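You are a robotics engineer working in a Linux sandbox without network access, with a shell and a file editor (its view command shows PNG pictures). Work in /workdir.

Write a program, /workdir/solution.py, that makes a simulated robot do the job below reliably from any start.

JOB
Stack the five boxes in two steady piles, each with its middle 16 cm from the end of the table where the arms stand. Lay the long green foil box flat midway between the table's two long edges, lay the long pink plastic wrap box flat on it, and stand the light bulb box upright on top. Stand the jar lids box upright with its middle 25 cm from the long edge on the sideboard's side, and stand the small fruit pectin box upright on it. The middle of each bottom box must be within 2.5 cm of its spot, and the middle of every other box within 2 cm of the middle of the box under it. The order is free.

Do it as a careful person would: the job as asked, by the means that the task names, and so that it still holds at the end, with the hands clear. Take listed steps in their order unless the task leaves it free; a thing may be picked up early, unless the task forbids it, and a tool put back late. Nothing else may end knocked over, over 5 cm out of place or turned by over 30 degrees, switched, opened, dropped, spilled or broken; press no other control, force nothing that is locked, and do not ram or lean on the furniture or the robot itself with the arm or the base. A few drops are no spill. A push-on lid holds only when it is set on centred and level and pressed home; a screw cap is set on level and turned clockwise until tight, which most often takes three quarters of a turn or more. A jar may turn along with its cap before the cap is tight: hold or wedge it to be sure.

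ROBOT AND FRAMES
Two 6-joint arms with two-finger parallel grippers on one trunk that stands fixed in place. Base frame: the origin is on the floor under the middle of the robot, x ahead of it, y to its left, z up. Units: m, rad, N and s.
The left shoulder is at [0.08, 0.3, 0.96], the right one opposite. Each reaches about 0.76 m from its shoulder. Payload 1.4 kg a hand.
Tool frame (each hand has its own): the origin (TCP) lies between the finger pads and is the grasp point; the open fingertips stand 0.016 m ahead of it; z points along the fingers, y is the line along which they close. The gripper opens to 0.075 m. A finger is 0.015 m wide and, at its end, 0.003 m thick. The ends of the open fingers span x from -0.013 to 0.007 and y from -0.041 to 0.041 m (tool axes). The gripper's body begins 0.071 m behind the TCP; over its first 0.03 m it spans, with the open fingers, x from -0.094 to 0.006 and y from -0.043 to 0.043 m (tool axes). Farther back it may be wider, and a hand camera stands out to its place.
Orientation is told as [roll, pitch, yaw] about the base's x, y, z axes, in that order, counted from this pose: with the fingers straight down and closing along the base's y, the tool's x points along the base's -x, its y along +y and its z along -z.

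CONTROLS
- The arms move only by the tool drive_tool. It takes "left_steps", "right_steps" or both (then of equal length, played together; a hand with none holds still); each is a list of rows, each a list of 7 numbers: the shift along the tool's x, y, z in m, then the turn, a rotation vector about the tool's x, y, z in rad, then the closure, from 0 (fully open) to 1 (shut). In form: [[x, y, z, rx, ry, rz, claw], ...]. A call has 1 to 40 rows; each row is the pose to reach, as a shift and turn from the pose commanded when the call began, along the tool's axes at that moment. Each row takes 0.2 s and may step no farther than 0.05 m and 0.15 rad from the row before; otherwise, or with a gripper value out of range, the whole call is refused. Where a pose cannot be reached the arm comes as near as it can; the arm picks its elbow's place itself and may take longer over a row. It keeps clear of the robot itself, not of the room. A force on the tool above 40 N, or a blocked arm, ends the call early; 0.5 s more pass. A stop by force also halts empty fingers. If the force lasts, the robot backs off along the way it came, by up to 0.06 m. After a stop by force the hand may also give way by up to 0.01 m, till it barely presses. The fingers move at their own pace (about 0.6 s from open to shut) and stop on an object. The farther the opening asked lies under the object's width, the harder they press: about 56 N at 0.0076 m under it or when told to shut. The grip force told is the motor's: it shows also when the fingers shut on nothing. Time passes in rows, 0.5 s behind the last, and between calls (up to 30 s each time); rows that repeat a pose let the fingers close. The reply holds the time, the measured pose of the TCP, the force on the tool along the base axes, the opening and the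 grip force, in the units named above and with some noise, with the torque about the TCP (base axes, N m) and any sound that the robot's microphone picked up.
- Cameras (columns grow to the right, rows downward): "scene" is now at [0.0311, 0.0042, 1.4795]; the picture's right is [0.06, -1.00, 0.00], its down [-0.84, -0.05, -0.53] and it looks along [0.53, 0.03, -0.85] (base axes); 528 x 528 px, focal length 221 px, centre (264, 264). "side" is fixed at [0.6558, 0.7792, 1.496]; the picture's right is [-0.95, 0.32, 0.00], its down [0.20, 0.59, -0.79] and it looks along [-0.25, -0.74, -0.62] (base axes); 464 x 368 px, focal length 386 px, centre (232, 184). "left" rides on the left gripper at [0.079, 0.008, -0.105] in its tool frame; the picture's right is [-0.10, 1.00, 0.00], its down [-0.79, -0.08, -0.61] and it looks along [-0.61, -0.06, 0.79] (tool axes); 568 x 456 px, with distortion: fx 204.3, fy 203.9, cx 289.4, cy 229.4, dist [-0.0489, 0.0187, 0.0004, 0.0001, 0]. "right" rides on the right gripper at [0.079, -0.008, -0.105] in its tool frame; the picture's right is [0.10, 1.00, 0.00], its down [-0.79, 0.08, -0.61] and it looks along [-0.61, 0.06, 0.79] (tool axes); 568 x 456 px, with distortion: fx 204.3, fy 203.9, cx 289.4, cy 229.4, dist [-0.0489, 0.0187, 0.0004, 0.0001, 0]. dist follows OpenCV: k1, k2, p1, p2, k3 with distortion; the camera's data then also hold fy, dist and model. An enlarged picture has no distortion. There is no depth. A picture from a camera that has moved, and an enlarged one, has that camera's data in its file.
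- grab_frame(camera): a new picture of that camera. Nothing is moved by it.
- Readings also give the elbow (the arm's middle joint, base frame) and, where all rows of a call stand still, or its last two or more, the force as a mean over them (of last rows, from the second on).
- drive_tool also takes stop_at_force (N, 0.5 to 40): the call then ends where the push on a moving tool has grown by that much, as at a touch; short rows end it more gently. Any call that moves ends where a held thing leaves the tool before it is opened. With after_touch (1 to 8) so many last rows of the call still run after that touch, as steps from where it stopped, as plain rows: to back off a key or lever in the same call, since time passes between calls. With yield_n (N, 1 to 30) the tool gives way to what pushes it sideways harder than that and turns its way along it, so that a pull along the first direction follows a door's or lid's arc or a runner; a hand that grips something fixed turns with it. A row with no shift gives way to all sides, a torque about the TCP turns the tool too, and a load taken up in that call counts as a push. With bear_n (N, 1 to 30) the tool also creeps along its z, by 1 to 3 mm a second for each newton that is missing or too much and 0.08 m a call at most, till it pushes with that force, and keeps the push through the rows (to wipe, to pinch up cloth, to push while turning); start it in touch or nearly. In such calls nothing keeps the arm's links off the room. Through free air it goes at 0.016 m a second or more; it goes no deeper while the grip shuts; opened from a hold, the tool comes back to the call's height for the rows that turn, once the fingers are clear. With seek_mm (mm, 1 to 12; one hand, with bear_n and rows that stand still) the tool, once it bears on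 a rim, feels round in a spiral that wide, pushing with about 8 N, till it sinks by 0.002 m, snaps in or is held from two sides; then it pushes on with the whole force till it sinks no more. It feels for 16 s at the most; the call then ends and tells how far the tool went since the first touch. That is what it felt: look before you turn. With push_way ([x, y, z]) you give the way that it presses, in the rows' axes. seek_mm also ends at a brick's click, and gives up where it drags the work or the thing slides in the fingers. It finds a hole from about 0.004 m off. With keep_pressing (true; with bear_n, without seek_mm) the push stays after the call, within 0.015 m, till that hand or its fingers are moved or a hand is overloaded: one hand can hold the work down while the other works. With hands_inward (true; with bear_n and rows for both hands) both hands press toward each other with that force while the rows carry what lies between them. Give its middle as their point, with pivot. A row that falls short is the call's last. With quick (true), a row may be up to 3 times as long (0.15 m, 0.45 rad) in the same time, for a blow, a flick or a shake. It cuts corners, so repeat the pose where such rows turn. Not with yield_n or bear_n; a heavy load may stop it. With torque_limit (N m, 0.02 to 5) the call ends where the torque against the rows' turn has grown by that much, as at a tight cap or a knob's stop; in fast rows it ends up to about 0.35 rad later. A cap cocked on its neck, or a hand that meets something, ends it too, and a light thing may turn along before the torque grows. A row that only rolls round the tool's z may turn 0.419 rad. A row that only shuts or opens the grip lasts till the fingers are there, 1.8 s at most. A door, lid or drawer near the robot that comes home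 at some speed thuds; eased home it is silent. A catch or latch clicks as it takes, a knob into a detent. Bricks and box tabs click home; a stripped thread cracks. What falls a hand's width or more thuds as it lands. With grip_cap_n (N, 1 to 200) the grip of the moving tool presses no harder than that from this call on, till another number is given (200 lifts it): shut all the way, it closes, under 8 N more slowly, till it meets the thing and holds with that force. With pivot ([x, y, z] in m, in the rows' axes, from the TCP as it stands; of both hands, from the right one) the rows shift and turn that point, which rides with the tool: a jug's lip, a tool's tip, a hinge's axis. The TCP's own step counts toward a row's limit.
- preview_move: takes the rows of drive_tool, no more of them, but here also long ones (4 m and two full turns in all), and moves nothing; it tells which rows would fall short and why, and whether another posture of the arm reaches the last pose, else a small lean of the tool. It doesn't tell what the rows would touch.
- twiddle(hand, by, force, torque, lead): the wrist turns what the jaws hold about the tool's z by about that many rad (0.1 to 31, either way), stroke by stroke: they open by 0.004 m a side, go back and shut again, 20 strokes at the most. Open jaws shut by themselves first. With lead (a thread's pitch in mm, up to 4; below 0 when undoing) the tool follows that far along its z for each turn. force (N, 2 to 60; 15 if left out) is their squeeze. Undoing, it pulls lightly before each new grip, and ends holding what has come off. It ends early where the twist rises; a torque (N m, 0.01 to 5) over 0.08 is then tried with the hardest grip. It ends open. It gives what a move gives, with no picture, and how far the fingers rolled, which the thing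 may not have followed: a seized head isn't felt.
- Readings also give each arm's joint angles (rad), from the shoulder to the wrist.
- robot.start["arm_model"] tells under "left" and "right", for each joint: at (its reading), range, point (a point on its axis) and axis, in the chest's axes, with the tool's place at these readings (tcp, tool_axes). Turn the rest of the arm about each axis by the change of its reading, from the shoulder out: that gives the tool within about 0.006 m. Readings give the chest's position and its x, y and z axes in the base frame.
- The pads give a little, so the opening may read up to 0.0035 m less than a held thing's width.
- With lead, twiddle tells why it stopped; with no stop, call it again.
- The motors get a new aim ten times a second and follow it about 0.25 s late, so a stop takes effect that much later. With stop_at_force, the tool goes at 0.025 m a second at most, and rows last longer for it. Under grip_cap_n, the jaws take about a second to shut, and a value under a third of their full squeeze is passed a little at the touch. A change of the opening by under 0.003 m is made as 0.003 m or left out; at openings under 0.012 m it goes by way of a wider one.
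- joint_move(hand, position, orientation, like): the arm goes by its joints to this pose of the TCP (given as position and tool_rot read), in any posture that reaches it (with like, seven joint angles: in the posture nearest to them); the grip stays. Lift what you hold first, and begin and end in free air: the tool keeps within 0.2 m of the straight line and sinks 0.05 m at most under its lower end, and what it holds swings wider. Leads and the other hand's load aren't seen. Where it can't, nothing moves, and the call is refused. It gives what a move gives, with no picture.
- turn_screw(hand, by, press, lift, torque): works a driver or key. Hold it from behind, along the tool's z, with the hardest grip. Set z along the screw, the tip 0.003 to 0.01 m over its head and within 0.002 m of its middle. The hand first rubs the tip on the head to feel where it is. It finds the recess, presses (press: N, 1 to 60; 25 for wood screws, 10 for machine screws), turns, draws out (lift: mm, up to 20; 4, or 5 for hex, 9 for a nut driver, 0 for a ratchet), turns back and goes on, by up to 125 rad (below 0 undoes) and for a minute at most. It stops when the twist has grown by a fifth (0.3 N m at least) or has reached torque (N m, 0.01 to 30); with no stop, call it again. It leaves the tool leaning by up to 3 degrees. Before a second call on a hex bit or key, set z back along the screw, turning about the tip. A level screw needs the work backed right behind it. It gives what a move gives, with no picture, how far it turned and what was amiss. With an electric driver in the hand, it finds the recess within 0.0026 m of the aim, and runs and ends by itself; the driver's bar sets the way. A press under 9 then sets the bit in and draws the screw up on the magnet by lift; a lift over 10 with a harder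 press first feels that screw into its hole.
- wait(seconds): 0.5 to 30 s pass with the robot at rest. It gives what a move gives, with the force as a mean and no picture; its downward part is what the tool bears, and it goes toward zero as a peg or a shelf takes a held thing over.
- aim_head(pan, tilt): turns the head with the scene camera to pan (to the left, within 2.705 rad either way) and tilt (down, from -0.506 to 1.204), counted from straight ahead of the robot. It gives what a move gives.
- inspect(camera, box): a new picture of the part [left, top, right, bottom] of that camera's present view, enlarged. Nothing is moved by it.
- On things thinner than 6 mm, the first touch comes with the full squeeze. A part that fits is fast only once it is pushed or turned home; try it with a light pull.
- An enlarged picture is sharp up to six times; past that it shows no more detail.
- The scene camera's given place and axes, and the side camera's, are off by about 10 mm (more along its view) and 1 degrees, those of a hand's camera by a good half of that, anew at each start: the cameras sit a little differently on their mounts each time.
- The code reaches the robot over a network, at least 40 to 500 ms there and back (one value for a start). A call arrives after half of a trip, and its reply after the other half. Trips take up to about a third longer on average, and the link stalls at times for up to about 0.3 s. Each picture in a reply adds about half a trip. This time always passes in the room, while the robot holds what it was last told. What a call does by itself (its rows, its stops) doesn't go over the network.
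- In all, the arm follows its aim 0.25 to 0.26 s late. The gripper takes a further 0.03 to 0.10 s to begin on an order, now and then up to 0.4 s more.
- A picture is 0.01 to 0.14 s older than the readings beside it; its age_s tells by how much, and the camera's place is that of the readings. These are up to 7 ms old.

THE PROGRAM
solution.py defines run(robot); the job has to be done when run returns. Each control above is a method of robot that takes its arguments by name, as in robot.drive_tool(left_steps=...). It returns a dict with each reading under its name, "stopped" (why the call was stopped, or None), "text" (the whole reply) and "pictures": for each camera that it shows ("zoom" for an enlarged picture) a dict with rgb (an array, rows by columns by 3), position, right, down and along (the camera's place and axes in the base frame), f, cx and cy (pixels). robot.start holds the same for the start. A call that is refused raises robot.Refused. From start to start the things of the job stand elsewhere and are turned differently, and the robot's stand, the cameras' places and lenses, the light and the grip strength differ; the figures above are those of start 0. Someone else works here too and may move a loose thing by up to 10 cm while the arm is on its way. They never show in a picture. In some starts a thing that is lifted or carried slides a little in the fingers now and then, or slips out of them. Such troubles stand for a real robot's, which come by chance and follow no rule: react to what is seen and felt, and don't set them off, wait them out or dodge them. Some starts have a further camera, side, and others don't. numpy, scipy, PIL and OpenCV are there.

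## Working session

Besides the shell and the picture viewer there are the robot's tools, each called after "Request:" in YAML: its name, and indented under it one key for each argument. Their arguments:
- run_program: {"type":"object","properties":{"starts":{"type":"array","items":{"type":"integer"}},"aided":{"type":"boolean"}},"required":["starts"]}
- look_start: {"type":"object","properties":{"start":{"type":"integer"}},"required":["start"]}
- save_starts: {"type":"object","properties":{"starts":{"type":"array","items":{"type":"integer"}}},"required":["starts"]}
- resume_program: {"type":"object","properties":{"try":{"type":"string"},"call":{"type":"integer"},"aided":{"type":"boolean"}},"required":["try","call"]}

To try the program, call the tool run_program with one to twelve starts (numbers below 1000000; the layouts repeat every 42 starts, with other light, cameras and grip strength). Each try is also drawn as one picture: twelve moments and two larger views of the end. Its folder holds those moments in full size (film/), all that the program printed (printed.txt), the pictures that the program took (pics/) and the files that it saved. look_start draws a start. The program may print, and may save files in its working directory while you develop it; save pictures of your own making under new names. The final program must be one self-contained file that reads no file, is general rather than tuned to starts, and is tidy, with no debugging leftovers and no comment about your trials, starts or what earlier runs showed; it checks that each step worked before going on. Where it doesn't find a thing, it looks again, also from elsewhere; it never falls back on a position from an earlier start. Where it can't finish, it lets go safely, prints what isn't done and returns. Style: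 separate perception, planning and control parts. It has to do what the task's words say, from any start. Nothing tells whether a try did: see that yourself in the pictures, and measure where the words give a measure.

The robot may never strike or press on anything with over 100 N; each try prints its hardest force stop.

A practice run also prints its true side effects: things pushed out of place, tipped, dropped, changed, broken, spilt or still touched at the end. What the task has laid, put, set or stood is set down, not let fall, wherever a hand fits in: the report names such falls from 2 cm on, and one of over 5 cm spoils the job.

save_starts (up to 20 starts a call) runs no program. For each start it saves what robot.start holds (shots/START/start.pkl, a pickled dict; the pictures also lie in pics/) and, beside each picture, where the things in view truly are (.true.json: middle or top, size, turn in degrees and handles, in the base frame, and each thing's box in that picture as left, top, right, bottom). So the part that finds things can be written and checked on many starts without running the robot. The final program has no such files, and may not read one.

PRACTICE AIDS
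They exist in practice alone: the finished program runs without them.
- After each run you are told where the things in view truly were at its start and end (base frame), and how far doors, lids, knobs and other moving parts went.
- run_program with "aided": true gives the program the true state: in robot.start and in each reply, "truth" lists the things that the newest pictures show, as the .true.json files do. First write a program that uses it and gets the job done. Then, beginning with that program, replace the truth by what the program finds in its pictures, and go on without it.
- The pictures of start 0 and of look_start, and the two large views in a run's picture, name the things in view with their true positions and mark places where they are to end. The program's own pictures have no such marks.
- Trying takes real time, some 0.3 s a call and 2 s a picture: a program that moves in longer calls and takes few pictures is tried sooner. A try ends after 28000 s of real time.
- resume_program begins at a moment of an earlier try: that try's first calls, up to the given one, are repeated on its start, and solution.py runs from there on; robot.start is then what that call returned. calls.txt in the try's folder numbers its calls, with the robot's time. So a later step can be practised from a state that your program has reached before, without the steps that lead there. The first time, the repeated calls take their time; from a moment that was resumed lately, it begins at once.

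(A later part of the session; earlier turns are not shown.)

View /workdir/v/scene_a.png

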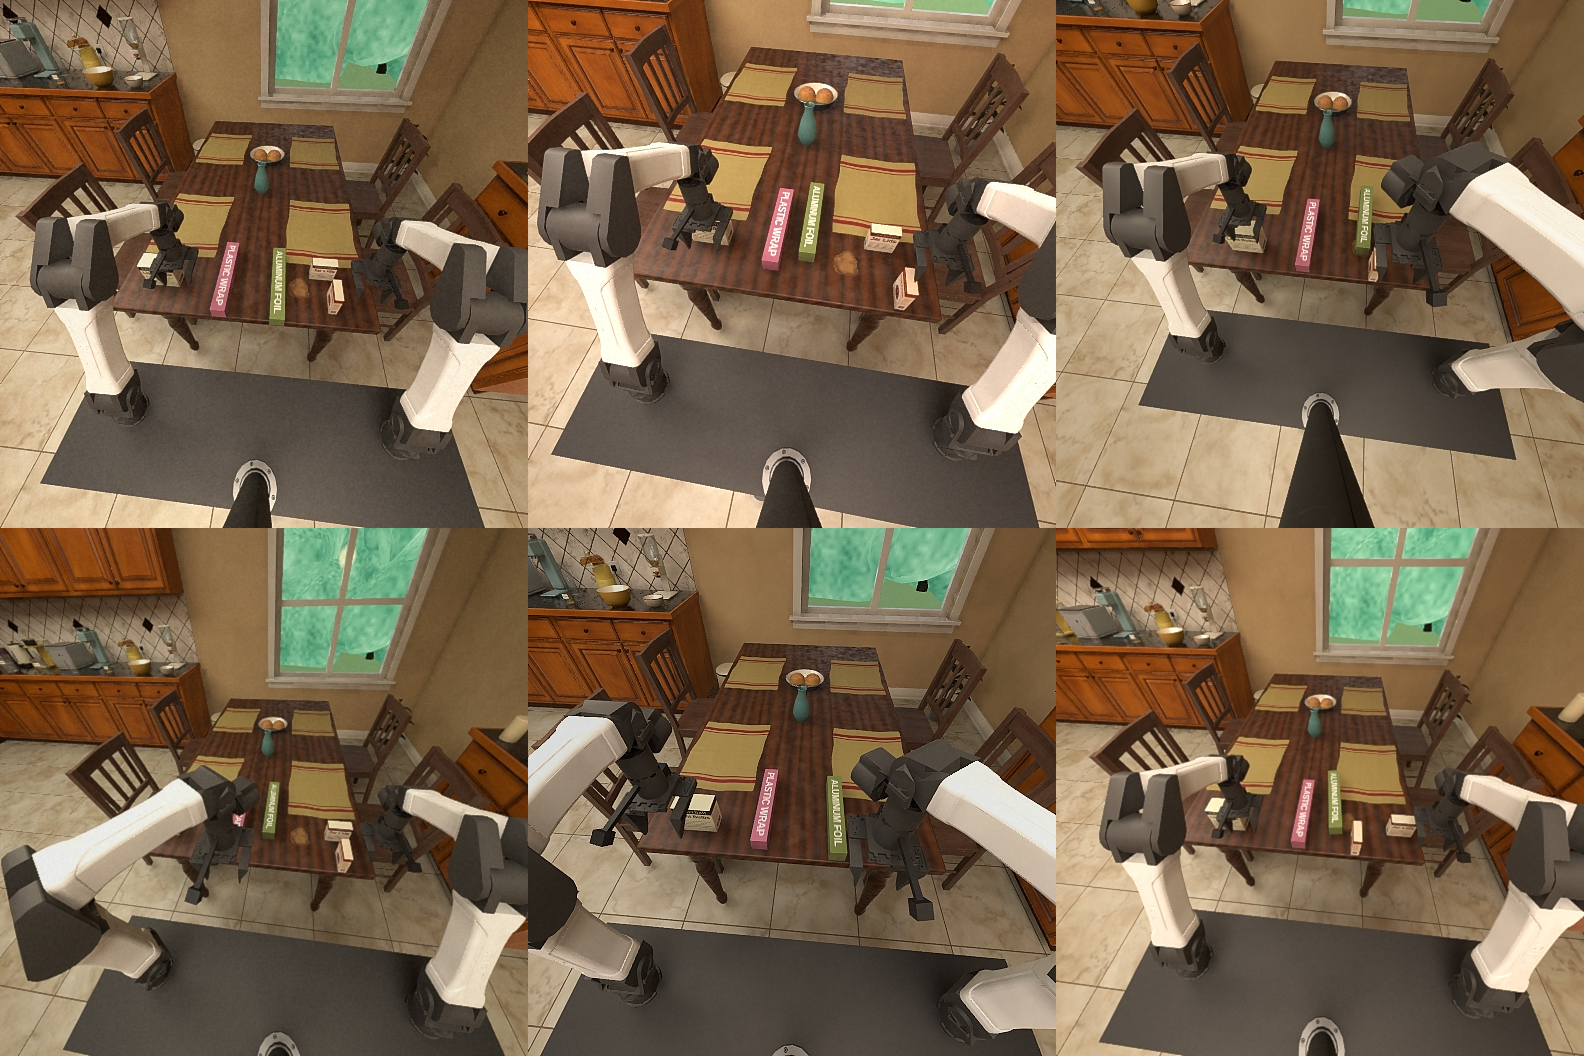

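View /workdir/v/side_b.png

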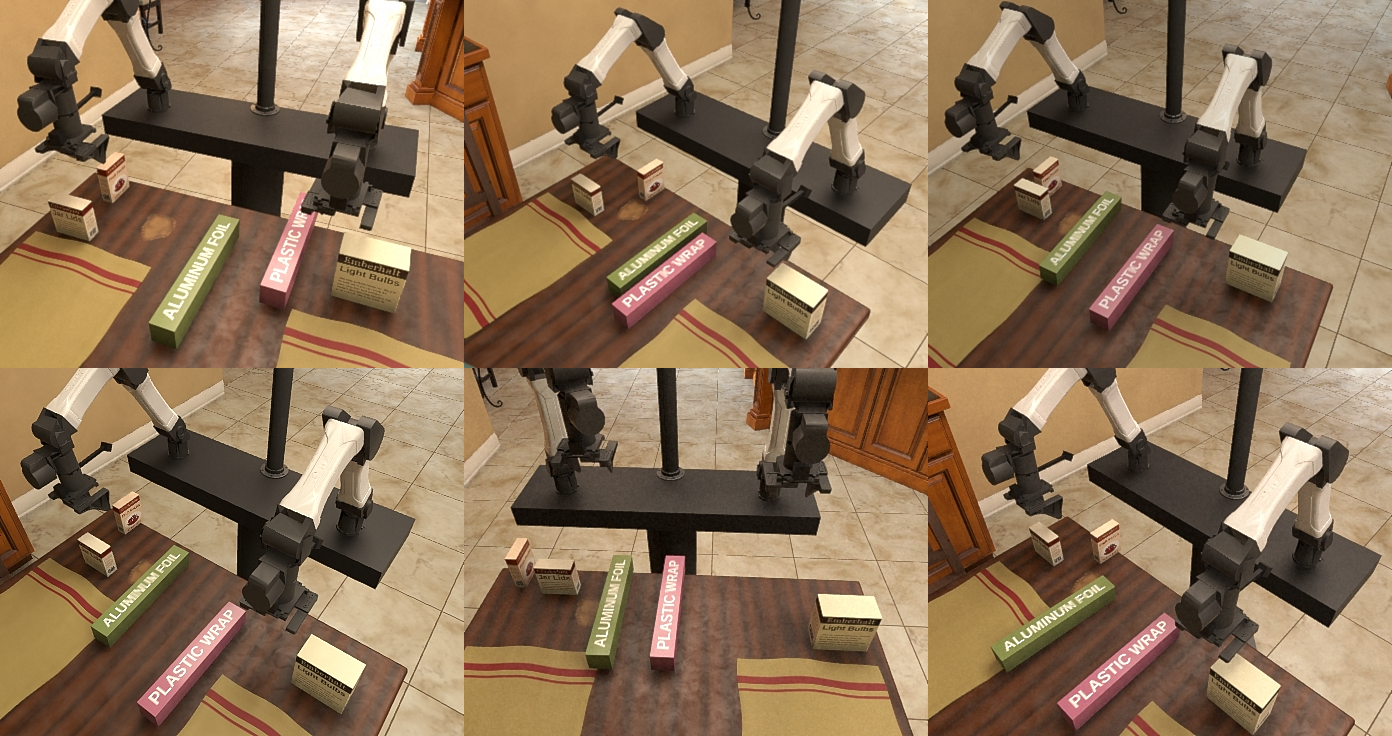

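```bash
cd /workdir; cat > kin0.py <<'E'
import pickle,numpy as np,os
from scipy.spatial.transform import Rotation as Ro
np.set_printoptions(precision=4,suppress=True,linewidth=200)
def fk(m,q):
    R=np.eye(3);t=np.zeros(3)
    for i in range(7):
        a=np.array(m['axis'][i]);n=np.linalg.norm(a)
        if n==0: continue
        Ri=Ro.from_rotvec(a/n*(q[i]-m['at'][i])).as_matrix();p=np.array(m['point'][i])
        t=t+R@(p-Ri@p);R=R@Ri
    return R@np.array(m['tcp'])+t, R@np.array(m['tool_axes']).T
d0=pickle.load(open('shots/0/start.pkl','rb'))
for s in range(60):
    d=pickle.load(open(f'shots/{s}/start.pkl','rb'))
    for h in('left','right'):
        p=np.array(d[h+'_position'])
        if abs(p[0]-.398)>.005 or abs(abs(p[1])-.3)>.005 or abs(p[2]-.885)>.005:
            pp,R=fk(d0['arm_model'][h],d[h+'_joint angles'])
            print(s,h,p,d[h+'_tool_rot'],d[h+'_joint angles'],pp+[0,0,.96]-p)
    
print([ (pickle.load(open(f'shots/{s}/start.pkl','rb'))['pictures']['scene']['position'].round(3).tolist()) for s in range(10)])
print([ (pickle.load(open(f'shots/{s}/start.pkl','rb'))['pictures']['scene']['rgb'].shape) for s in range(10)])
print([ (pickle.load(open(f'shots/{s}/start.pkl','rb'))['pictures']['left']['f']) for s in range(60)])
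print([ (pickle.load(open(f'shots/{s}/start.pkl','rb'))['chest position'][2]) for s in range(60)])
E
python3 kin0.py
```

```text
3 right [ 0.2413 -0.1346  1.0372] [0.009, -0.021, 0.0] [0.637, 0.03, 0.0, 1.564, 1.527, 1.576, 0.635] [-0.0003 -0.0001 -0.0001]
4 left [0.2276 0.1521 1.0345] [-0.002, -0.007, -0.002] [0.613, -0.038, 0.0, 1.644, 1.529, 1.574, 0.611] [ 0.0001 -0.0003  0.0001]
5 left [0.3054 0.2999 1.0335] [0.006, -0.002, -0.009] [0.005, 0.084, 0.0, 1.525, 1.532, 1.576, -0.003] [-0.     -0.0001 -0.0001]
5 right [ 0.2343 -0.1379  1.0346] [0.009, 0.002, 0.004] [0.635, 0.016, 0.0, 1.592, 1.531, 1.562, 0.63] [-0.0002  0.0001  0.0001]
9 left [0.2354 0.1372 1.035 ] [-0.016, -0.005, -0.003] [0.634, 0.012, 0.0, 1.593, 1.522, 1.56, 0.63] [-0.0001 -0.0005  0.0001]
10 left [0.3051 0.3005 0.8869] [-0.005, 0.002, 0.0] [-0.005, 0.136, 0.0, 2.059, 0.948, 1.566, -0.003] [ 0.0002  0.     -0.    ]
14 left [0.3927 0.2996 0.8905] [0.005, 0.018, -0.011] [0.005, 0.463, 0.0, 1.614, 1.082, 1.576, -0.005] [ 0.0004 -0.0002 -0.0001]
21 left [0.3054 0.3002 1.0334] [0.009, -0.002, -0.007] [0.005, 0.084, 0.0, 1.525, 1.531, 1.58, -0.003] [ 0.0002  0.0002 -0.0001]
21 right [ 0.2276 -0.1472  1.0343] [0.0, 0.014, 0.004] [0.621, -0.014, 0.0, 1.625, 1.541, 1.564, 0.618] [ 0.0001 -0.0001  0.0001]
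22 left [0.3999 0.2996 0.8936] [0.007, -0.009, -0.009] [0.005, 0.459, 0.0, 1.6, 1.072, 1.578, -0.005] [0.0001 0.0001 0.0004]
26 right [ 0.2311 -0.1493  1.0374] [0.009, -0.019, 0.002] [0.613, -0.031, 0.0, 1.625, 1.527, 1.574, 0.611] [ 0.0004  0.0001 -0.0003]
27 left [0.3058 0.3003 1.0332] [-0.005, -0.004, 0.0] [-0.003, 0.084, 0.0, 1.525, 1.529, 1.566, -0.003] [ 0.0003 -0.0002  0.    ]
27 right [ 0.2386 -0.136   1.0347] [0.002, -0.009, 0.003] [0.637, 0.028, 0.0, 1.576, 1.529, 1.574, 0.634] [-0.0001 -0.0002  0.0004]
28 left [0.3057 0.3014 0.8846] [0.0, -0.002, 0.0] [-0.005, 0.14, 0.0, 2.065, 0.935, 1.571, -0.003] [ 0.0004 -0.     -0.0003]
29 left [0.3056 0.3005 1.033 ] [0.005, -0.001, -0.007] [0.002, 0.084, 0.0, 1.525, 1.531, 1.576, -0.005] [0.     0.0001 0.0003]
29 right [ 0.2324 -0.141   1.0343] [0.008, 0.003, 0.003] [0.628, 0.005, 0.0, 1.606, 1.531, 1.564, 0.627] [ 0.0002 -0.0004 -0.0003]
33 left [0.3058 0.3017 1.0329] [0.007, -0.002, -0.005] [0.0, 0.086, 0.0, 1.527, 1.529, 1.578, -0.005] [ 0.0001 -0.0003 -0.0005]
33 right [ 0.2289 -0.147   1.0347] [0.01, 0.0, 0.002] [0.618, -0.023, 0.0, 1.63, 1.529, 1.562, 0.616] [0.0001 0.0001 0.0001]
34 left [0.3062 0.2996 1.0337] [0.005, -0.007, -0.01] [0.005, 0.082, 0.0, 1.525, 1.529, 1.576, -0.003] [-0.0003  0.0001 -0.    ]
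34 right [ 0.2353 -0.137   1.0344] [0.009, 0.0, 0.002] [0.635, 0.019, 0.0, 1.588, 1.529, 1.566, 0.634] [ 0.0004 -0.0003  0.0003]
38 left [0.3984 0.2983 0.8915] [-0.008, -0.007, -0.005] [0.002, 0.459, 0.0, 1.611, 1.065, 1.562, -0.005] [-0.0001 -0.0002  0.    ]
43 left [0.231  0.1437 1.0345] [-0.01, 0.0, -0.002] [0.623, -0.009, 0.0, 1.618, 1.529, 1.562, 0.621] [-0.0002  0.0002 -0.0001]
47 left [0.3053 0.3    1.0331] [0.007, -0.002, -0.009] [0.005, 0.084, 0.0, 1.525, 1.531, 1.578, -0.003] [0.0003 0.0001 0.0002]
47 right [ 0.2258 -0.1513  1.0342] [0.009, 0.002, 0.003] [0.613, -0.04, 0.0, 1.648, 1.531, 1.562, 0.607] [-0.0003  0.0002  0.0003]
50 left [0.3058 0.3004 1.0333] [-0.007, -0.003, 0.002] [-0.005, 0.084, 0.0, 1.525, 1.529, 1.564, -0.003] [ 0.0003 -0.0002 -0.0001]
50 right [ 0.2387 -0.1364  1.0347] [0.002, -0.01, 0.004] [0.637, 0.028, 0.0, 1.578, 1.527, 1.574, 0.634] [-0.0001  0.0002 -0.0001]
52 left [0.3055 0.298  0.8874] [-0.005, -0.002, -0.01] [0.005, 0.133, 0.0, 2.059, 0.948, 1.566, -0.005] [0.     0.0002 0.0001]
56 left [0.393  0.2997 0.8905] [0.005, 0.017, -0.011] [0.005, 0.463, 0.0, 1.613, 1.084, 1.576, -0.005] [-0.0001 -0.0003  0.0002]
[[0.031, 0.004, 1.48], [0.038, 0.009, 1.488], [0.03, 0.012, 1.479], [0.026, 0.009, 1.475], [0.046, 0.012, 1.5], [0.042, 0.008, 1.493], [0.041, 0.011, 1.492], [0.043, 0.009, 1.494], [0.022, 0.009, 1.472], [0.026, 0.004, 1.475]]
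[(528, 528, 3), (528, 528, 3), (528, 528, 3), (528, 528, 3), (528, 528, 3), (528, 528, 3), (528, 528, 3), (528, 528, 3), (528, 528, 3), (528, 528, 3)]
[204.3, 204.3, 204.3, 204.3, 204.3, 204.3, 204.3, 204.3, 204.3, 204.3, 204.3, 204.3, 204.3, 204.3, 204.3, 204.3, 204.3, 204.3, 204.3, 204.3, 204.3, 204.3, 204.3, 204.3, 204.3, 204.3, 204.3, 204.3, 204.3, 204.3, 204.3, 204.3, 204.3, 204.3, 204.3, 204.3, 204.3, 204.3, 204.3, 204.3, 204.3, 204.3, 204.3, 204.3, 204.3, 204.3, 204.3, 204.3, 204.3, 204.3, 204.3, 204.3, 204.3, 204.3, 204.3, 204.3, 204.3, 204.3, 204.3, 204.3]
[0.9601, 0.9599, 0.96, 0.96, 0.96, 0.9601, 0.96, 0.96, 0.9601, 0.96, 0.96, 0.9601, 0.96, 0.9599, 0.9601, 0.96, 0.9599, 0.96, 0.96, 0.9599, 0.96, 0.9601, 0.9601, 0.96, 0.96, 0.9599, 0.9599, 0.9598, 0.96, 0.9601, 0.9599, 0.96, 0.9602, 0.9601, 0.9601, 0.9601, 0.9601, 0.96, 0.9599, 0.9598, 0.9601, 0.96, 0.9599, 0.9601, 0.9599, 0.9599, 0.9601, 0.9599, 0.96, 0.9601, 0.9599, 0.9601, 0.96, 0.96, 0.96, 0.9599, 0.9599, 0.9601, 0.9599, 0.9599]
```

```bash
cd /workdir; cat > solution.py <<'E'
import numpy as np, time, pickle
def run(robot):
    def show(tag,r):
        print(tag, list(r.get('pictures',{})), [k for k in r if k not in('pictures',)])
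        print(r['text'])
    t0=time.time()
    print([a for a in dir(robot) if not a.startswith('_')])
    rows=[[0,0,-0.02*i,0,0,0,0] for i in range(1,9)]
    r=robot.drive_tool(left_steps=rows,right_steps=rows); show('up',r); print(time.time()-t0)
    print(r.get('truth'))
    r=robot.joint_move(hand='left',position=[0.2,0.6,1.05],orientation=[0,0,1.0]); show('jl',r); print(time.time()-t0)
    r=robot.joint_move(hand='right',position=[0.2,-0.55,1.05],orientation=[0,0,-1.0]); show('jr',r); print(time.time()-t0)
    r=robot.aim_head(pan=0.1,tilt=0.95); show('head',r); print(time.time()-t0)
    r=robot.inspect(camera='scene',box=[114,114,414,414]); show('zoom',r); print(time.time()-t0)
    print({k:(v if k!='rgb' else v.shape) for k,v in r['pictures']['zoom'].items()})
    r=robot.inspect(camera='scene',box=[300,220,388,308]); show('zoom',r); print(time.time()-t0)
    print({k:(v if k!='rgb' else v.shape) for k,v in r['pictures']['zoom'].items()})
    r=robot.inspect(camera='scene',box=[120,200,420,320]); print(time.time()-t0)
    print({k:(v if k!='rgb' else v.shape) for k,v in r['pictures']['zoom'].items()})
    r=robot.inspect(camera='left',box=[150,100,420,370]); print(time.time()-t0)
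    print({k:(v if k!='rgb' else v.shape) for k,v in r['pictures']['zoom'].items()})
    r=robot.grab_frame(camera='right'); show('grab',r); print(time.time()-t0)
    r=robot.preview_move(left_steps=[[0,0,0.1,0,0,0,0],[-1,0,0.1,0,0,0,0]]); show('prev',r); print(time.time()-t0)
    r=robot.wait(seconds=0.5); show('wait',r); print(time.time()-t0)
    r=robot.drive_tool(left_steps=[[0,0,0,0,0,0,1]]); show('close',r); print(time.time()-t0)
    r=robot.grab_frame(camera='side'); print(time.time()-t0)
E
```

```text
(no output)
```

Request:
run_program:
  starts: [0]
  aided: true

```text
start 0: the program crashed; ended at 2 s after 2 calls; force stops 0; side effects: none; picture: runs/004_start0/film.png
truly, at the start (base frame, m): box of aluminum foil middle [0.558, -0.115, 0.787], turned 90.0 degrees; dining table top [1.25, 0.1, 0.76], turned 90.0 degrees; box of plastic wrap middle [0.628, 0.208, 0.785], turned 90.0 degrees; box of light bulbs middle [0.514, 0.392, 0.817], turned 90.0 degrees; box of jar lids middle [0.483, -0.262, 0.805], turned 90.0 degrees; box of fruit pectin middle [0.554, -0.229, 0.81], turned 180.0 degrees
truly, at the end (base frame, m): box of aluminum foil middle [0.558, -0.115, 0.787], turned 90.0 degrees; box of plastic wrap middle [0.628, 0.208, 0.785], turned 90.0 degrees; box of light bulbs middle [0.514, 0.392, 0.817], turned 90.0 degrees; box of jar lids middle [0.483, -0.262, 0.805], turned 90.0 degrees; box of fruit pectin middle [0.554, -0.229, 0.81], turned 180.0 degrees
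ipper_width: 0.075
left_gripper_force: 0.1
left_joint angles: [0.0, 0.433, 0.0, 1.162, 1.531, 1.578, -0.005]
left_elbow: [0.1909, 0.3, 1.1998]
left hand out of reach, approached as far as the arm can: row 7 (row 7: joint 4 at its end (1 is at the shoulder); short by 0.014 m and 0.0 rad)
right_position: [0.396, -0.2993, 1.0085]
right_tool_rot: [-0.005, 0.002, 0.009]
right_ft_force: [-4.0, -0.5, -3.3]
right_wrist_torque: [-0.03, -0.03, 0.0]
right_gripper_width: 0.075
right_gripper_force: 0.0
right_joint angles: [0.005, 0.442, 0.0, 1.169, 1.531, 1.576, -0.003]
right_elbow: [0.1929, -0.2989, 1.1991]
right hand out of reach, approached as far as the arm can: row 7 (row 7: joint 4 at its end (1 is at the shoulder); short by 0.014 m and 0.0 rad)
left joints allow a turn about the tool's z of: [2.094, -2.094]
right joints allow a turn about the tool's z of: [2.094, -2.094]
chest position: [0.0, -0.0002, 0.9601]
chest axes: [[1.0, 0.0, 0.0], [0.0, 1.0, 0.0], [0.0, 0.0, 1.0]]
head pan, tilt: [0.056, 1.009]
1.550342082977295
[{'name': 'box of aluminum foil', 'centre': [0.558, -0.115, 0.787], 'size': [0.05, 0.31, 0.05], 'yaw': 90.0, 'tilt': 1, 'foot_top_z': [0.76, 0.814]}, {'name': 'dining table', 'top': [1.25, 0.1, 0.76], 'size': [0.84, 1.56], 'yaw': 90.0}, {'name': 'box of plastic wrap', 'centre': [0.628, 0.208, 0.785], 'size': [0.05, 0.31, 0.05], 'yaw': 90.0, 'tilt': 0, 'foot_top_z': [0.76, 0.81]}, {'name': 'box of light bulbs', 'centre': [0.514, 0.392, 0.817], 'size': [0.12, 0.062, 0.115], 'yaw': 90.0, 'tilt': 0, 'foot_top_z': [0.76, 0.875]}, {'name': 'box of jar lids', 'centre': [0.483, -0.262, 0.805], 'size': [0.09, 0.035, 0.09], 'yaw': 90.0, 'tilt': 0, 'foot_top_z': [0.76, 0.85]}, {'name': 'box of fruit pectin', 'centre': [0.554, -0.229, 0.81], 'size': [0.08, 0.028, 0.1], 'yaw':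 180.0, 'tilt': 0, 'foot_top_z': [0.76, 0.86]}]
Traceback (most recent call last):
  File "solution.py", line 11, in run
    r=robot.joint_move(hand='left',position=[0.2,0.6,1.05],orientation=[0,0,1.0]); show('jl',r); print(time.time()-t0)
Refused: it found no way there; nothing moved
```

```bash
cd /workdir; ls runs/004_start0 runs/004_start0/*/; cat runs/004_start0/calls.txt; head -30 runs/004_start0/printed.txt | cut -c1-600
```

```text
runs/004_start0:
calls.txt
film
film.png
pics
printed.txt
solution.py

runs/004_start0/film/:
00_0s.png
01_0s.png
02_0s.png
03_0s.png
04_0s.png
05_0s.png
06_2s.png
07_2s.png
08_2s.png
09_2s.png
10_2s.png
11_2s.png

runs/004_start0/pics/:
000_left.json
000_left.png
000_right.json
000_right.png
000_scene.json
000_scene.png
000_side.json
000_side.png
1 2.0 s drive_tool
['Refused', 'start']
up [] ['stopped', 'text', 't', 'left_position', 'left_tool_rot', 'left_ft_force', 'left_wrist_torque', 'left_gripper_width', 'left_gripper_force', 'left_joint angles', 'left_elbow', 'left hand out of reach, approached as far as the arm can', 'right_position', 'right_tool_rot', 'right_ft_force', 'right_wrist_torque', 'right_gripper_width', 'right_gripper_force', 'right_joint angles', 'right_elbow', 'right hand out of reach, approached as far as the arm can', "left joints allow a turn about the tool's z of", "right joints allow a turn about the tool's z of", 'chest position', 'chest axes', 'head
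t: 2.0
left_position: [0.3972, 0.3016, 1.0125]
left_tool_rot: [0.009, -0.016, -0.005]
left_ft_force: [1.6, 0.9, 1.8]
left_wrist_torque: [0.04, 0.03, -0.05]
left_gripper_width: 0.075
left_gripper_force: 0.1
left_joint angles: [0.0, 0.433, 0.0, 1.162, 1.531, 1.578, -0.005]
left_elbow: [0.1909, 0.3, 1.1998]
left hand out of reach, approached as far as the arm can: row 7 (row 7: joint 4 at its end (1 is at the shoulder); short by 0.014 m and 0.0 rad)
right_position: [0.396, -0.2993, 1.0085]
right_tool_rot: [-0.005, 0.002, 0.009]
right_ft_force: [-4.0, -0.5, -3.3]
right_wrist_torque: [-0.03, -0.03, 0.0]
right_gripper_width: 0.075
right_gripper_force: 0.0
right_joint angles: [0.005, 0.442, 0.0, 1.169, 1.531, 1.576, -0.003]
right_elbow: [0.1929, -0.2989, 1.1991]
right hand out of reach, approached as far as the arm can: row 7 (row 7: joint 4 at its end (1 is at the shoulder); short by 0.014 m and 0.0 rad)
left joints allow a turn about the tool's z of: [2.094, -2.094]
right joints allow a turn about the tool's z of: [2.094, -2.094]
chest position: [0.0, -0.0002, 0.9601]
chest axes: [[1.0, 0.0, 0.0], [0.0, 1.0, 0.0], [0.0, 0.0, 1.0]]
head pan, tilt: [0.056, 1.009]
1.550342082977295
[{'name': 'box of aluminum foil', 'centre': [0.558, -0.115, 0.787], 'size': [0.05, 0.31, 0.05], 'yaw': 90.0, 'tilt': 1, 'foot_top_z': [0.76, 0.814]}, {'name': 'dining table', 'top': [1.25, 0.1, 0.76], 'size': [0.84, 1.56], 'yaw': 90.0}, {'name': 'box of plastic wrap', 'centre': [0.628, 0.208, 0.785], 'size': [0.05, 0.31, 0.05], 'yaw': 90.0, 'tilt': 0, 'foot_top_z': [0.76, 0.81]}, {'name': 'box of light bulbs', 'centre': [0.514, 0.392, 0.817], 'size': [0.12, 0.062, 0.115], 'yaw': 90.0, 'tilt': 0, 'foot_top_z': [0.76, 0.875]}, {'name': 'box of jar lids', 'centre': [0.483, -0.262, 0.805], 'size':
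Traceback (most recent call last):
```

View /workdir/runs/004_start0/film.png

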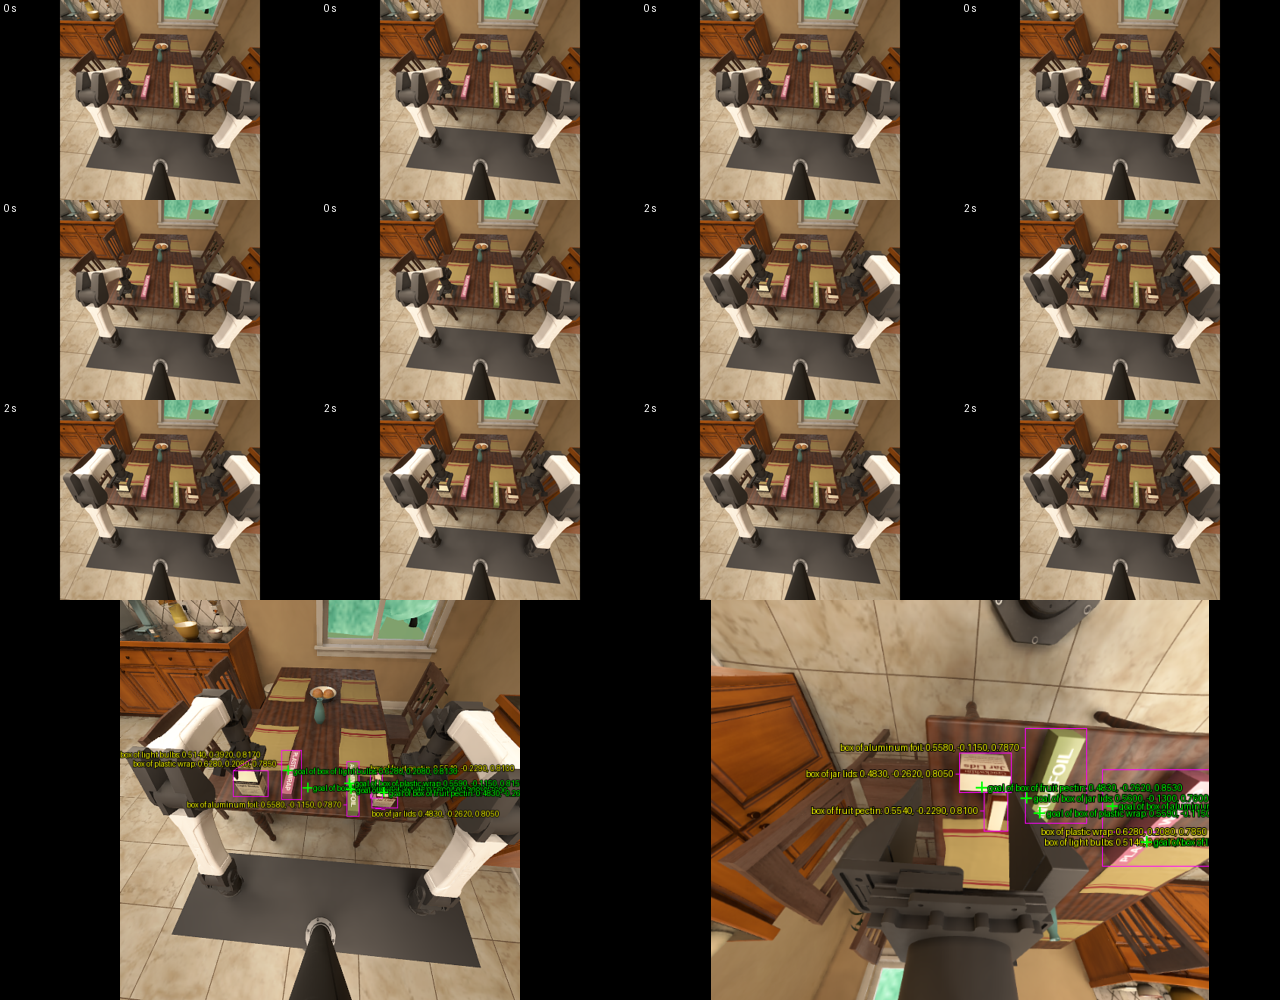

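```bash
mkdir -p /workdir/dev; cd /workdir/dev; cat > kin.py <<'E'
import numpy as np
from scipy.spatial.transform import Rotation
UP=np.array([0.,0,1])
TOOL_DOWN=np.diag([-1.,1,-1])
def rot(v): return Rotation.from_rotvec(v).as_matrix()
def rotvec(R): return Rotation.from_matrix(R).as_rotvec()
def pose(R=np.eye(3),p=(0,0,0)):
    T=np.eye(4);T[:3,:3]=R;T[:3,3]=p;return T
def inv(T): return pose(T[:3,:3].T,-T[:3,:3].T@T[:3,3])
def unit(v): return v/np.linalg.norm(v,axis=-1,keepdims=True)
def wrap(a): return (a+np.pi)%(2*np.pi)-np.pi
def tool_R(rpy): return Rotation.from_euler('xyz',rpy).as_matrix()@TOOL_DOWN
def tool_rpy(R): return Rotation.from_matrix(R@TOOL_DOWN).as_euler('xyz')
class Kinematics:
    """Closed-form inverse kinematics: a swivel, three parallel hinges and a two-axis wrist."""
    def __init__(s,model,chest):
        real=[i for i,a in enumerate(model['axis']) if np.linalg.norm(a)>.5]
        s.real=real
        s.at=np.array(model['at'])[real]; s.range=np.array(model['range'])[real]
        P=np.array(model['point'])[real]@chest[:3,:3].T+chest[:3,3]
        A=unit(np.array(model['axis'])[real]@chest[:3,:3].T)
        s.P,s.A=P,A
        u,_,vt=np.linalg.svd(chest[:3,:3]@np.array(model['tool_axes']).T)
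        R=u@vt; tcp=chest[:3,:3]@model['tcp']+chest[:3,3]
        s.T0=pose(R,tcp)
        wrist=P[4]+A[4]*((P[5]-P[4])@A[4])
        s.wrist_in_tool=R.T@(wrist-tcp)
        s.base=np.array([P[0,0],P[0,1],P[1,2]])
        out=np.cross(A[1],UP)
        s.offset=(P[1]-s.base)@out
        s.upper,s.fore,s.neck=(np.linalg.norm(d) for d in (P[2]-P[1],P[3]-P[2],wrist-P[3]))
        s.sign=np.sign([A[0]@UP,1,1,1,A[4]@np.cross(unit(wrist-P[3]),A[1])*-1,A[5]@R[:,2]])
        s.zero=0
        s.zero=s.at-s.sign*s._angles(s.T0[None])[0][0]
    def _angles(s,T):
        R=T[:,:3,:3]; z=R[:,:,2]
        w=T[:,:3,3]+R@s.wrist_in_tool-s.base
        swivel=np.arctan2(w[:,1],w[:,0])
        out=np.stack([np.cos(swivel),np.sin(swivel),0*swivel],1); side=np.cross(UP,out)
        across=np.sum(z*side,1)
        neck=unit(z-across[:,None]*side)
        hinge=np.cross(side,neck)
        j4=w-s.neck*neck-s.offset*out
        r,h=np.sum(j4*out,1),j4[:,2]; d=np.hypot(r,h)
        spare=s.upper+s.fore-d
        lift=np.arccos(np.clip((s.upper**2+d*d-s.fore**2)/(2*s.upper*d),-1,1))
        bend=np.pi-np.arccos(np.clip((s.upper**2+s.fore**2-d*d)/(2*s.upper*s.fore),-1,1))
        a2=-np.arctan2(h,r)-lift
        a4=wrap(np.arctan2(-neck[:,2],np.sum(neck*out,1))-a2-bend)
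        a5=-np.arcsin(np.clip(across,-1,1))
        a6=np.arctan2(-np.sum(hinge*R[:,:,1],1),np.sum(hinge*R[:,:,0],1))
        elbow=s.base+out*(s.offset+s.upper*np.cos(a2))[:,None]-UP*(s.upper*np.sin(a2))[:,None]
        return np.stack([swivel,a2,bend,a4,a5,a6],1),spare,elbow,j4+s.base+s.offset*out
    def ik(s,T):
        a,spare,elbow,j4=s._angles(T)
        q=s.zero+s.sign*a
        margin=np.minimum(q-s.range[:,0],s.range[:,1]-q).min(1)
        return q,np.where(spare>0,margin,spare*10)
    def fk(s,q):
        T=np.eye(4)
        for p,a,d in zip(s.P,s.A,np.asarray(q)-s.at):
            R=rot(a*d); T=T@pose(R,p-R@p)
        return T@s.T0
if __name__=='__main__':
    import pickle
    np.set_printoptions(precision=4,suppress=True,linewidth=200)
    for st in (0,3,4):
      d=pickle.load(open(f'../shots/{st}/start.pkl','rb'))
      for h in('left','right'):
        k=Kinematics(d['arm_model'][h],pose(np.array(d['chest axes']).T,d['chest position']))
        print(k.base,k.offset,k.upper,k.fore,k.neck,k.wrist_in_tool,k.sign,k.zero)
        rng=np.random.default_rng(0)
        for i in range(3):
            q=np.array([0,.5,1.5,.5,1.57,0])+rng.uniform(-.8,.8,6)
            print(k.ik(k.fk(q)[None])[0]-q)
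E
python3 kin.py
```

```text
[0.06   0.2998 0.9601] 0.019999967600078734 0.26399123091496807 0.25218158140514546 0.0739907121732002 [-0.044   0.     -0.1663] [-1.  1.  1.  1. -1. -1.] [-0.      1.5705  0.2407 -0.2405  1.5708  0.    ]
[[-0.     -0.0003  0.0001  0.0002 -0.0001  0.0002]]
[[ 0.      0.     -0.     -0.0001  0.      0.    ]]
[[-0.     -0.0002  0.0001  0.0001 -0.0002  0.0001]]
[ 0.06   -0.3002  0.9601] 0.020000249098474032 0.2640378381974826 0.25227100507192657 0.074015808195332 [-0.044  -0.     -0.1663] [1. 1. 1. 1. 1. 1.] [ 0.      1.571   0.2398 -0.24    1.5708  0.    ]
[[-0.      0.0002 -0.0001 -0.     -0.0001  0.0002]]
[[ 0. -0.  0. -0.  0.  0.]]
[[-0.      0.0001 -0.     -0.0001 -0.0001  0.0001]]
[0.0602 0.3001 0.96  ] 0.02000024989844118 0.2639918369950101 0.25225489093375375 0.07403061687507749 [-0.044  -0.0001 -0.1662] [-1.  1.  1.  1. -1. -1.] [-0.0001  1.5707  0.2404 -0.2404  1.5708 -0.    ]
[[ 0.     -0.0002  0.0001  0.0001  0.     -0.0002]]
[[-0.     -0.0001  0.0002 -0.     -0.     -0.0001]]
[[ 0.     -0.0001  0.      0.0001  0.0001 -0.0001]]
[ 0.0602 -0.2999  0.96  ] 0.02002048780042999 0.2640170259661297 0.25226275983585045 0.07407910385720833 [-0.0441 -0.0001 -0.1663] [1. 1. 1. 1. 1. 1.] [ 0.      1.5708  0.2401 -0.2402  1.5708  0.0002]
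[[-0.     -0.0001  0.      0.0001 -0.0001  0.0002]]
[[ 0. -0.  0. -0.  0.  0.]]
[[-0.     -0.0001  0.      0.0001 -0.0001  0.0001]]
[0.0599 0.3    0.96  ] 0.020030221814563605 0.2639942613012639 0.25219329888004555 0.07394646576634092 [-0.044   0.     -0.1664] [-1.  1.  1.  1. -1. -1.] [-0.      1.5708  0.24   -0.2401  1.5708 -0.0002]
[[ 0.      0.0001  0.     -0.0001  0.     -0.0001]]
[[-0.     -0.0001  0.0001 -0.      0.     -0.    ]]
[[-0.      0.      0.     -0.0001  0.     -0.0001]]
[ 0.0599 -0.3     0.96  ] 0.02000024909846863 0.2640375920205303 0.25221441275232465 0.07403455843200135 [-0.0441  0.     -0.1663] [1. 1. 1. 1. 1. 1.] [-0.      1.5706  0.2404 -0.2403  1.5708 -0.0001]
[[-0.     -0.0001  0.      0.0001  0.     -0.0001]]
[[-0.     -0.0001  0.0002 -0.0001 -0.     -0.0001]]
[[ 0.     -0.0001  0.      0.0001  0.0001 -0.0001]]
```

```bash
cd /workdir/dev; cat > data.py <<'E'
import pickle,json,glob,numpy as np
short={'box of aluminum foil':'foil','box of fruit pectin':'pectin','box of jar lids':'lids','box of light bulbs':'bulbs','box of plastic wrap':'wrap','dining table':'table'}
def start(s): return pickle.load(open(f'/workdir/shots/{s}/start.pkl','rb'))
def truth(s):
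    T={}
    for f in glob.glob(f'/workdir/shots/{s}/pics/*.true.json'):
        for t in json.load(open(f))['things']:
            if t['name'] in short: T[short[t['name']]]=t
    return T
E
cat > reach.py <<'E'
from kin import *; from data import *
d=start(0)
K={h:Kinematics(d['arm_model'][h],pose(np.array(d['chest axes']).T,d['chest position'])) for h in('left','right')}
tilts=np.arange(-90,91,5)
def grasps(c,n):
    out=[]
    for sg in (1,-1):
        y=sg*n
        for t in tilts:
            z=rot(n*np.radians(t))@-UP
            out.append(pose(np.stack([np.cross(y,z),y,z],1),c))
    return np.array(out)
def rng(h,c,n):
    q,m=K[h].ik(grasps(np.array(c),np.array(n,float)))
    m=m.reshape(2,-1); s=''
    for k in range(2):
        ok=tilts[m[k]>0.03]
        s+=('+-'[k]+f'[{ok.min()},{ok.max()}]') if len(ok) else ''
    return s or 'NONE'
if __name__=='__main__':
  for s in range(42):
    T=truth(s); l=f'{s:2d}'
    for n,hs,ax,dz in(('foil','lr',(0,1,0),0),('wrap','l',(0,1,0),0),('bulbs','l',(1,0,0),.035),('lids','r',(1,0,0),.025),('pectin','r',(0,1,0),.025)):
        c=np.array(T[n]['centre'])+[0,0,dz]
        l+=f' |{n} '+' '.join(h+rng({'l':'left','r':'right'}[h],c,ax) for h in hs)
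    print(l)
  for x in(.46,.51,.56):
    for y in(.05,.1,.15):
        print(x,y,'foil',rng('left',(x,y,.785),(0,1,0)),rng('right',(x,y,.785),(0,1,0)),'wrap',rng('left',(x,y,.835),(0,1,0)),'bulb',rng('left',(x,y,.95),(0,1,0)),rng('left',(x,y,.95),(1,0,0)),'lids',rng('right',(x,y-.23,.83),(0,1,0)),rng('right',(x,y-.23,.83),(1,0,0)),'pec',rng('right',(x,y-.23,.925),(0,1,0)),rng('right',(x,y-.23,.925),(1,0,0)))
E
python3 reach.py
```

```text
 0 |foil l+[-90,-50] r+[-85,-15] |wrap l+[-90,-25] |bulbs l+[-35,75]-[-25,75] |lids r+[-45,70]-[-50,60] |pectin r+[-85,-5]
 1 |foil l+[-90,-15] r+[-85,-10] |wrap l+[-75,5] |bulbs l+[-35,80]-[-30,75] |lids r+[-15,70]-[0,75] |pectin r+[-75,15]
 2 |foil l+[-90,-40] r+[-90,-50] |wrap l+[-85,-20] |bulbs l+[-40,60]-[-35,60] |lids r+[-5,55]-[15,65] |pectin r+[-70,25]
 3 |foil l+[-90,-60] r+[-90,-25] |wrap l+[-80,-5] |bulbs l+[-45,70]-[-55,60] |lids r+[-45,60]-[-40,65] |pectin r+[-75,20]
 4 |foil l+[-90,-45] r+[-90,-75] |wrap l+[-90,-30] |bulbs l+[-5,75]-[10,90] |lids r+[-20,70]-[-5,75] |pectin r+[-75,15]
 5 |foil l+[-90,-45] r+[-85,-15] |wrap l+[-85,-15] |bulbs l+[-45,65]-[-40,65] |lids rNONE |pectin r+[-75,10]
 6 |foil l+[-90,-25] r+[-90,-25] |wrap l+[-80,-10] |bulbs l+[-20,85]-[-35,80] |lids r+[-55,65]-[-70,50] |pectin r+[-80,5]
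 7 |foil l+[-90,-45] r+[-90,-45] |wrap l+[-85,-15] |bulbs l+[-35,80]-[-25,75] |lids r+[-45,65]-[-40,65] |pectin r+[-80,5]
 8 |foil l+[-90,-55] r+[-85,-20] |wrap l+[-90,-25] |bulbs l+[-25,85]-[-40,75] |lids r+[-40,75]-[-55,65] |pectin r+[-75,25]
 9 |foil l+[-85,-15] r+[-90,-25] |wrap l+[-90,-30] |bulbs l+[70,75]-[70,90] |lids rNONE |pectin r+[-75,10]
10 |foil l+[-90,-30] r+[-90,-30] |wrap l+[-80,-10] |bulbs l+[-40,75]-[-55,65] |lids r+[-40,75]-[-45,70] |pectin r+[-75,25]
11 |foil l+[-90,-30] r+[-90,-60] |wrap l+[-90,-25] |bulbs l+[-10,85]-[-30,85] |lids r+[-45,70]-[-55,60] |pectin r+[-80,10]
12 |foil l+[-85,-20] r+[-90,-40] |wrap l+[-65,25] |bulbs l+[-40,75]-[-45,65] |lids r+[-45,60]-[-40,65] |pectin r+[-65,30]
13 |foil l+[-85,-10] r+[-90,-30] |wrap l+[-85,-15] |bulbs l+[-30,80]-[-40,70] |lids r+[-50,65]-[-45,65] |pectin r+[-75,30]
14 |foil l+[-90,-30] r+[-90,-35] |wrap l+[-75,0] |bulbs l+[-30,80]-[-30,80] |lids r+[-40,70]-[-40,70] |pectin r+[-70,20]
15 |foil l+[-85,-10] r+[-80,0] |wrap l+[-75,10] |bulbs l+[-25,85]-[-45,75] |lids r+[-55,50]-[-50,55] |pectin r+[-75,15]
16 |foil l+[-90,-20] r+[-90,-15] |wrap l+[-80,5] |bulbs l+[-15,85]-[-35,85] |lids r+[-35,35]-[-25,45] |pectin r+[-70,20]
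17 |foil l+[-90,-35] r+[-85,-10] |wrap l+[-90,-20] |bulbs l+[-20,55]-[-5,60] |lids r+[-60,45]-[-55,50] |pectin r+[-75,15]
18 |foil l+[-85,-5] r+[-90,-15] |wrap l+[-75,0] |bulbs l+[-15,85]-[-35,85] |lids r+[-25,85]-[-35,80] |pectin r+[-70,30]
19 |foil l+[-90,-10] r+[-80,10] |wrap l+[-80,0] |bulbs l+[-15,80]-[-10,85] |lids r+[-50,70]-[-60,55] |pectin r+[-55,35]
20 |foil l+[-90,-35] r+[-90,-35] |wrap l+[-85,-20] |bulbs l+[-20,85]-[-15,85] |lids r+[-35,45]-[-25,50] |pectin r+[-70,25]
21 |foil l+[-90,-75] r+[-90,-30] |wrap l+[-85,-15] |bulbs lNONE |lids r+[-25,0]-[-10,20] |pectin r+[-75,5]
22 |foil l+[-90,-20] r+[-90,-30] |wrap l+[-90,-25] |bulbs l+[65,80]-[65,85] |lids r+[-45,70]-[-55,60] |pectin r+[-80,5]
23 |foil l+[-90,-20] r+[-85,-10] |wrap l+[-80,-10] |bulbs l+[-25,85]-[-30,80] |lids r+[-40,75]-[-35,70] |pectin r+[-55,35]
24 |foil l+[-90,-60] r+[-90,-35] |wrap l+[-80,0] |bulbs lNONE |lids rNONE |pectin r+[-75,15]
25 |foil l+[-90,-45] r+[-85,-10] |wrap l+[-90,-45] |bulbs l+[-35,75]-[-40,70] |lids r+[-65,45]-[-70,45] |pectin r+[-75,15]
26 |foil l+[-90,-75] r+[-90,-35] |wrap l+[-90,-25] |bulbs lNONE |lids r+[-55,50]-[-55,55] |pectin r+[-75,15]
27 |foil l+[-90,-20] r+[-80,0] |wrap l+[-90,-20] |bulbs l+[-45,60]-[-40,60] |lids r+[-45,5]-[-35,20] |pectin r+[-70,25]
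28 |foil l+[-85,-5] r+[-85,-10] |wrap l+[-70,15] |bulbs l+[-45,75]-[-65,55] |lids r+[-50,60]-[-50,60] |pectin r+[-70,30]
29 |foil l+[-90,-75] r+[-90,-35] |wrap l+[-85,-10] |bulbs l+[-30,80]-[-25,75] |lids r+[-55,-15]-[-45,5] |pectin r+[-75,15]
30 |foil l+[-90,-15] r+[-90,-15] |wrap l+[-90,-30] |bulbs l+[70,80]-[65,85] |lids rNONE |pectin r+[-80,5]
31 |foil l+[-90,-15] r+[-85,0] |wrap l+[-80,0] |bulbs l+[-30,80]-[-45,75] |lids r+[-25,45]-[-10,50] |pectin r+[-75,15]
32 |foil l+[-85,-10] r+[-90,-35] |wrap l+[-80,-10] |bulbs l+[0,85]-[15,85] |lids r+[-40,75]-[-60,60] |pectin r+[-80,15]
33 |foil l+[-90,-20] r+[-75,10] |wrap l+[-80,5] |bulbs l+[-30,80]-[-25,80] |lids r+[-35,80]-[-65,60] |pectin r+[-55,35]
34 |foil l+[-90,-50] r+[-90,-45] |wrap l+[-80,-5] |bulbs l+[20,40]-[45,45] |lids r+[-35,40]-[-25,45] |pectin r+[-80,10]
35 |foil l+[-90,-40] r+[-90,-30] |wrap l+[-80,-5] |bulbs l+[-30,80]-[-20,75] |lids r+[-30,80]-[-60,65] |pectin r+[-55,35]
36 |foil l+[-85,-5] r+[-90,-15] |wrap l+[-80,-10] |bulbs l+[-10,75]-[-5,90] |lids r+[-45,75]-[-60,60] |pectin r+[-80,15]
37 |foil l+[-90,-20] r+[-80,5] |wrap l+[-80,-10] |bulbs l+[-50,65]-[-65,50] |lids r+[-45,75]-[-60,60] |pectin r+[-75,20]
38 |foil l+[-90,-50] r+[-90,-40] |wrap l+[-90,-30] |bulbs l+[-20,85]-[-35,80] |lids r+[-40,75]-[-55,60] |pectin r+[-80,20]
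39 |foil l+[-90,-40] r+[-90,-25] |wrap l+[-80,-10] |bulbs l+[-35,80]-[-45,70] |lids r+[-45,70]-[-60,60] |pectin r+[-75,30]
40 |foil l+[-90,-20] r+[-90,-15] |wrap l+[-85,-15] |bulbs l+[-5,85]-[15,85] |lids r+[0,55]-[20,65] |pectin r+[-70,20]
41 |foil l+[-90,-20] r+[-85,-15] |wrap l+[-90,-25] |bulbs l+[20,75]-[40,85] |lids r+[-25,75]-[-10,75] |pectin r+[-70,20]
0.46 0.05 foil +[-80,5] +[-90,-15] wrap +[-85,0] bulb +[-90,-10] +[-90,-15]-[-65,-5] lids +[-75,10] +[-30,80]-[-40,75] pec +[-90,0] +[-25,80]-[-15,75]
0.46 0.1 foil +[-75,10] +[-90,-25] wrap +[-80,5] bulb +[-90,-10] +[-90,-5]-[-80,5] lids +[-80,10] +[-15,85]-[-25,85] pec +[-90,0] +[-15,85]-[-5,85]
0.46 0.15 foil +[-75,15] +[-90,-40] wrap +[-80,10] bulb +[-90,-5] +[-85,0]-[-85,10] lids +[-80,5] +[-5,75]-[-15,90] pec +[-90,-5] +[-5,75]-[5,90]
0.51 0.05 foil +[-85,-10] +[-90,-25] wrap +[-85,-10] bulb +[-90,-20] +[-90,-30]-[-65,-15] lids +[-80,0] +[-35,80]-[-25,80] pec +[-90,-10] +[-10,80]-[5,75]
0.51 0.1 foil +[-80,-5] +[-90,-35] wrap +[-85,-5] bulb +[-90,-15] +[-90,-25]-[-80,-10] lids +[-80,0] +[-25,85]-[-10,85] pec +[-90,-10] +[0,85]-[10,85]
0.51 0.15 foil +[-80,0] +[-90,-50] wrap +[-80,0] bulb +[-90,-15] +[-85,-20]-[-85,-5] lids +[-85,-5] +[-10,75]-[0,90] pec +[-90,-15] +[5,75]-[20,90]
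0.56 0.05 foil +[-90,-20] +[-90,-35] wrap +[-90,-20] bulb +[-90,-30] +[-90,-55]-[-70,-35] lids +[-85,-10] +[-15,75]-[5,75] pec +[-90,-20] +[25,70]-[45,65]
0.56 0.1 foil +[-85,-15] +[-90,-45] wrap +[-90,-15] bulb +[-90,-25] +[-90,-50]-[-80,-35] lids +[-85,-15] +[-5,85]-[15,85] pec +[-90,-20] +[25,85]-[40,85]
0.56 0.15 foil +[-80,-10] +[-90,-60] wrap +[-85,-15] bulb +[-90,-25] +[-80,-55]-[-80,-35] lids +[-90,-20] +[5,75]-[25,90] pec +[-90,-25] +[25,75]-[45,90]
```

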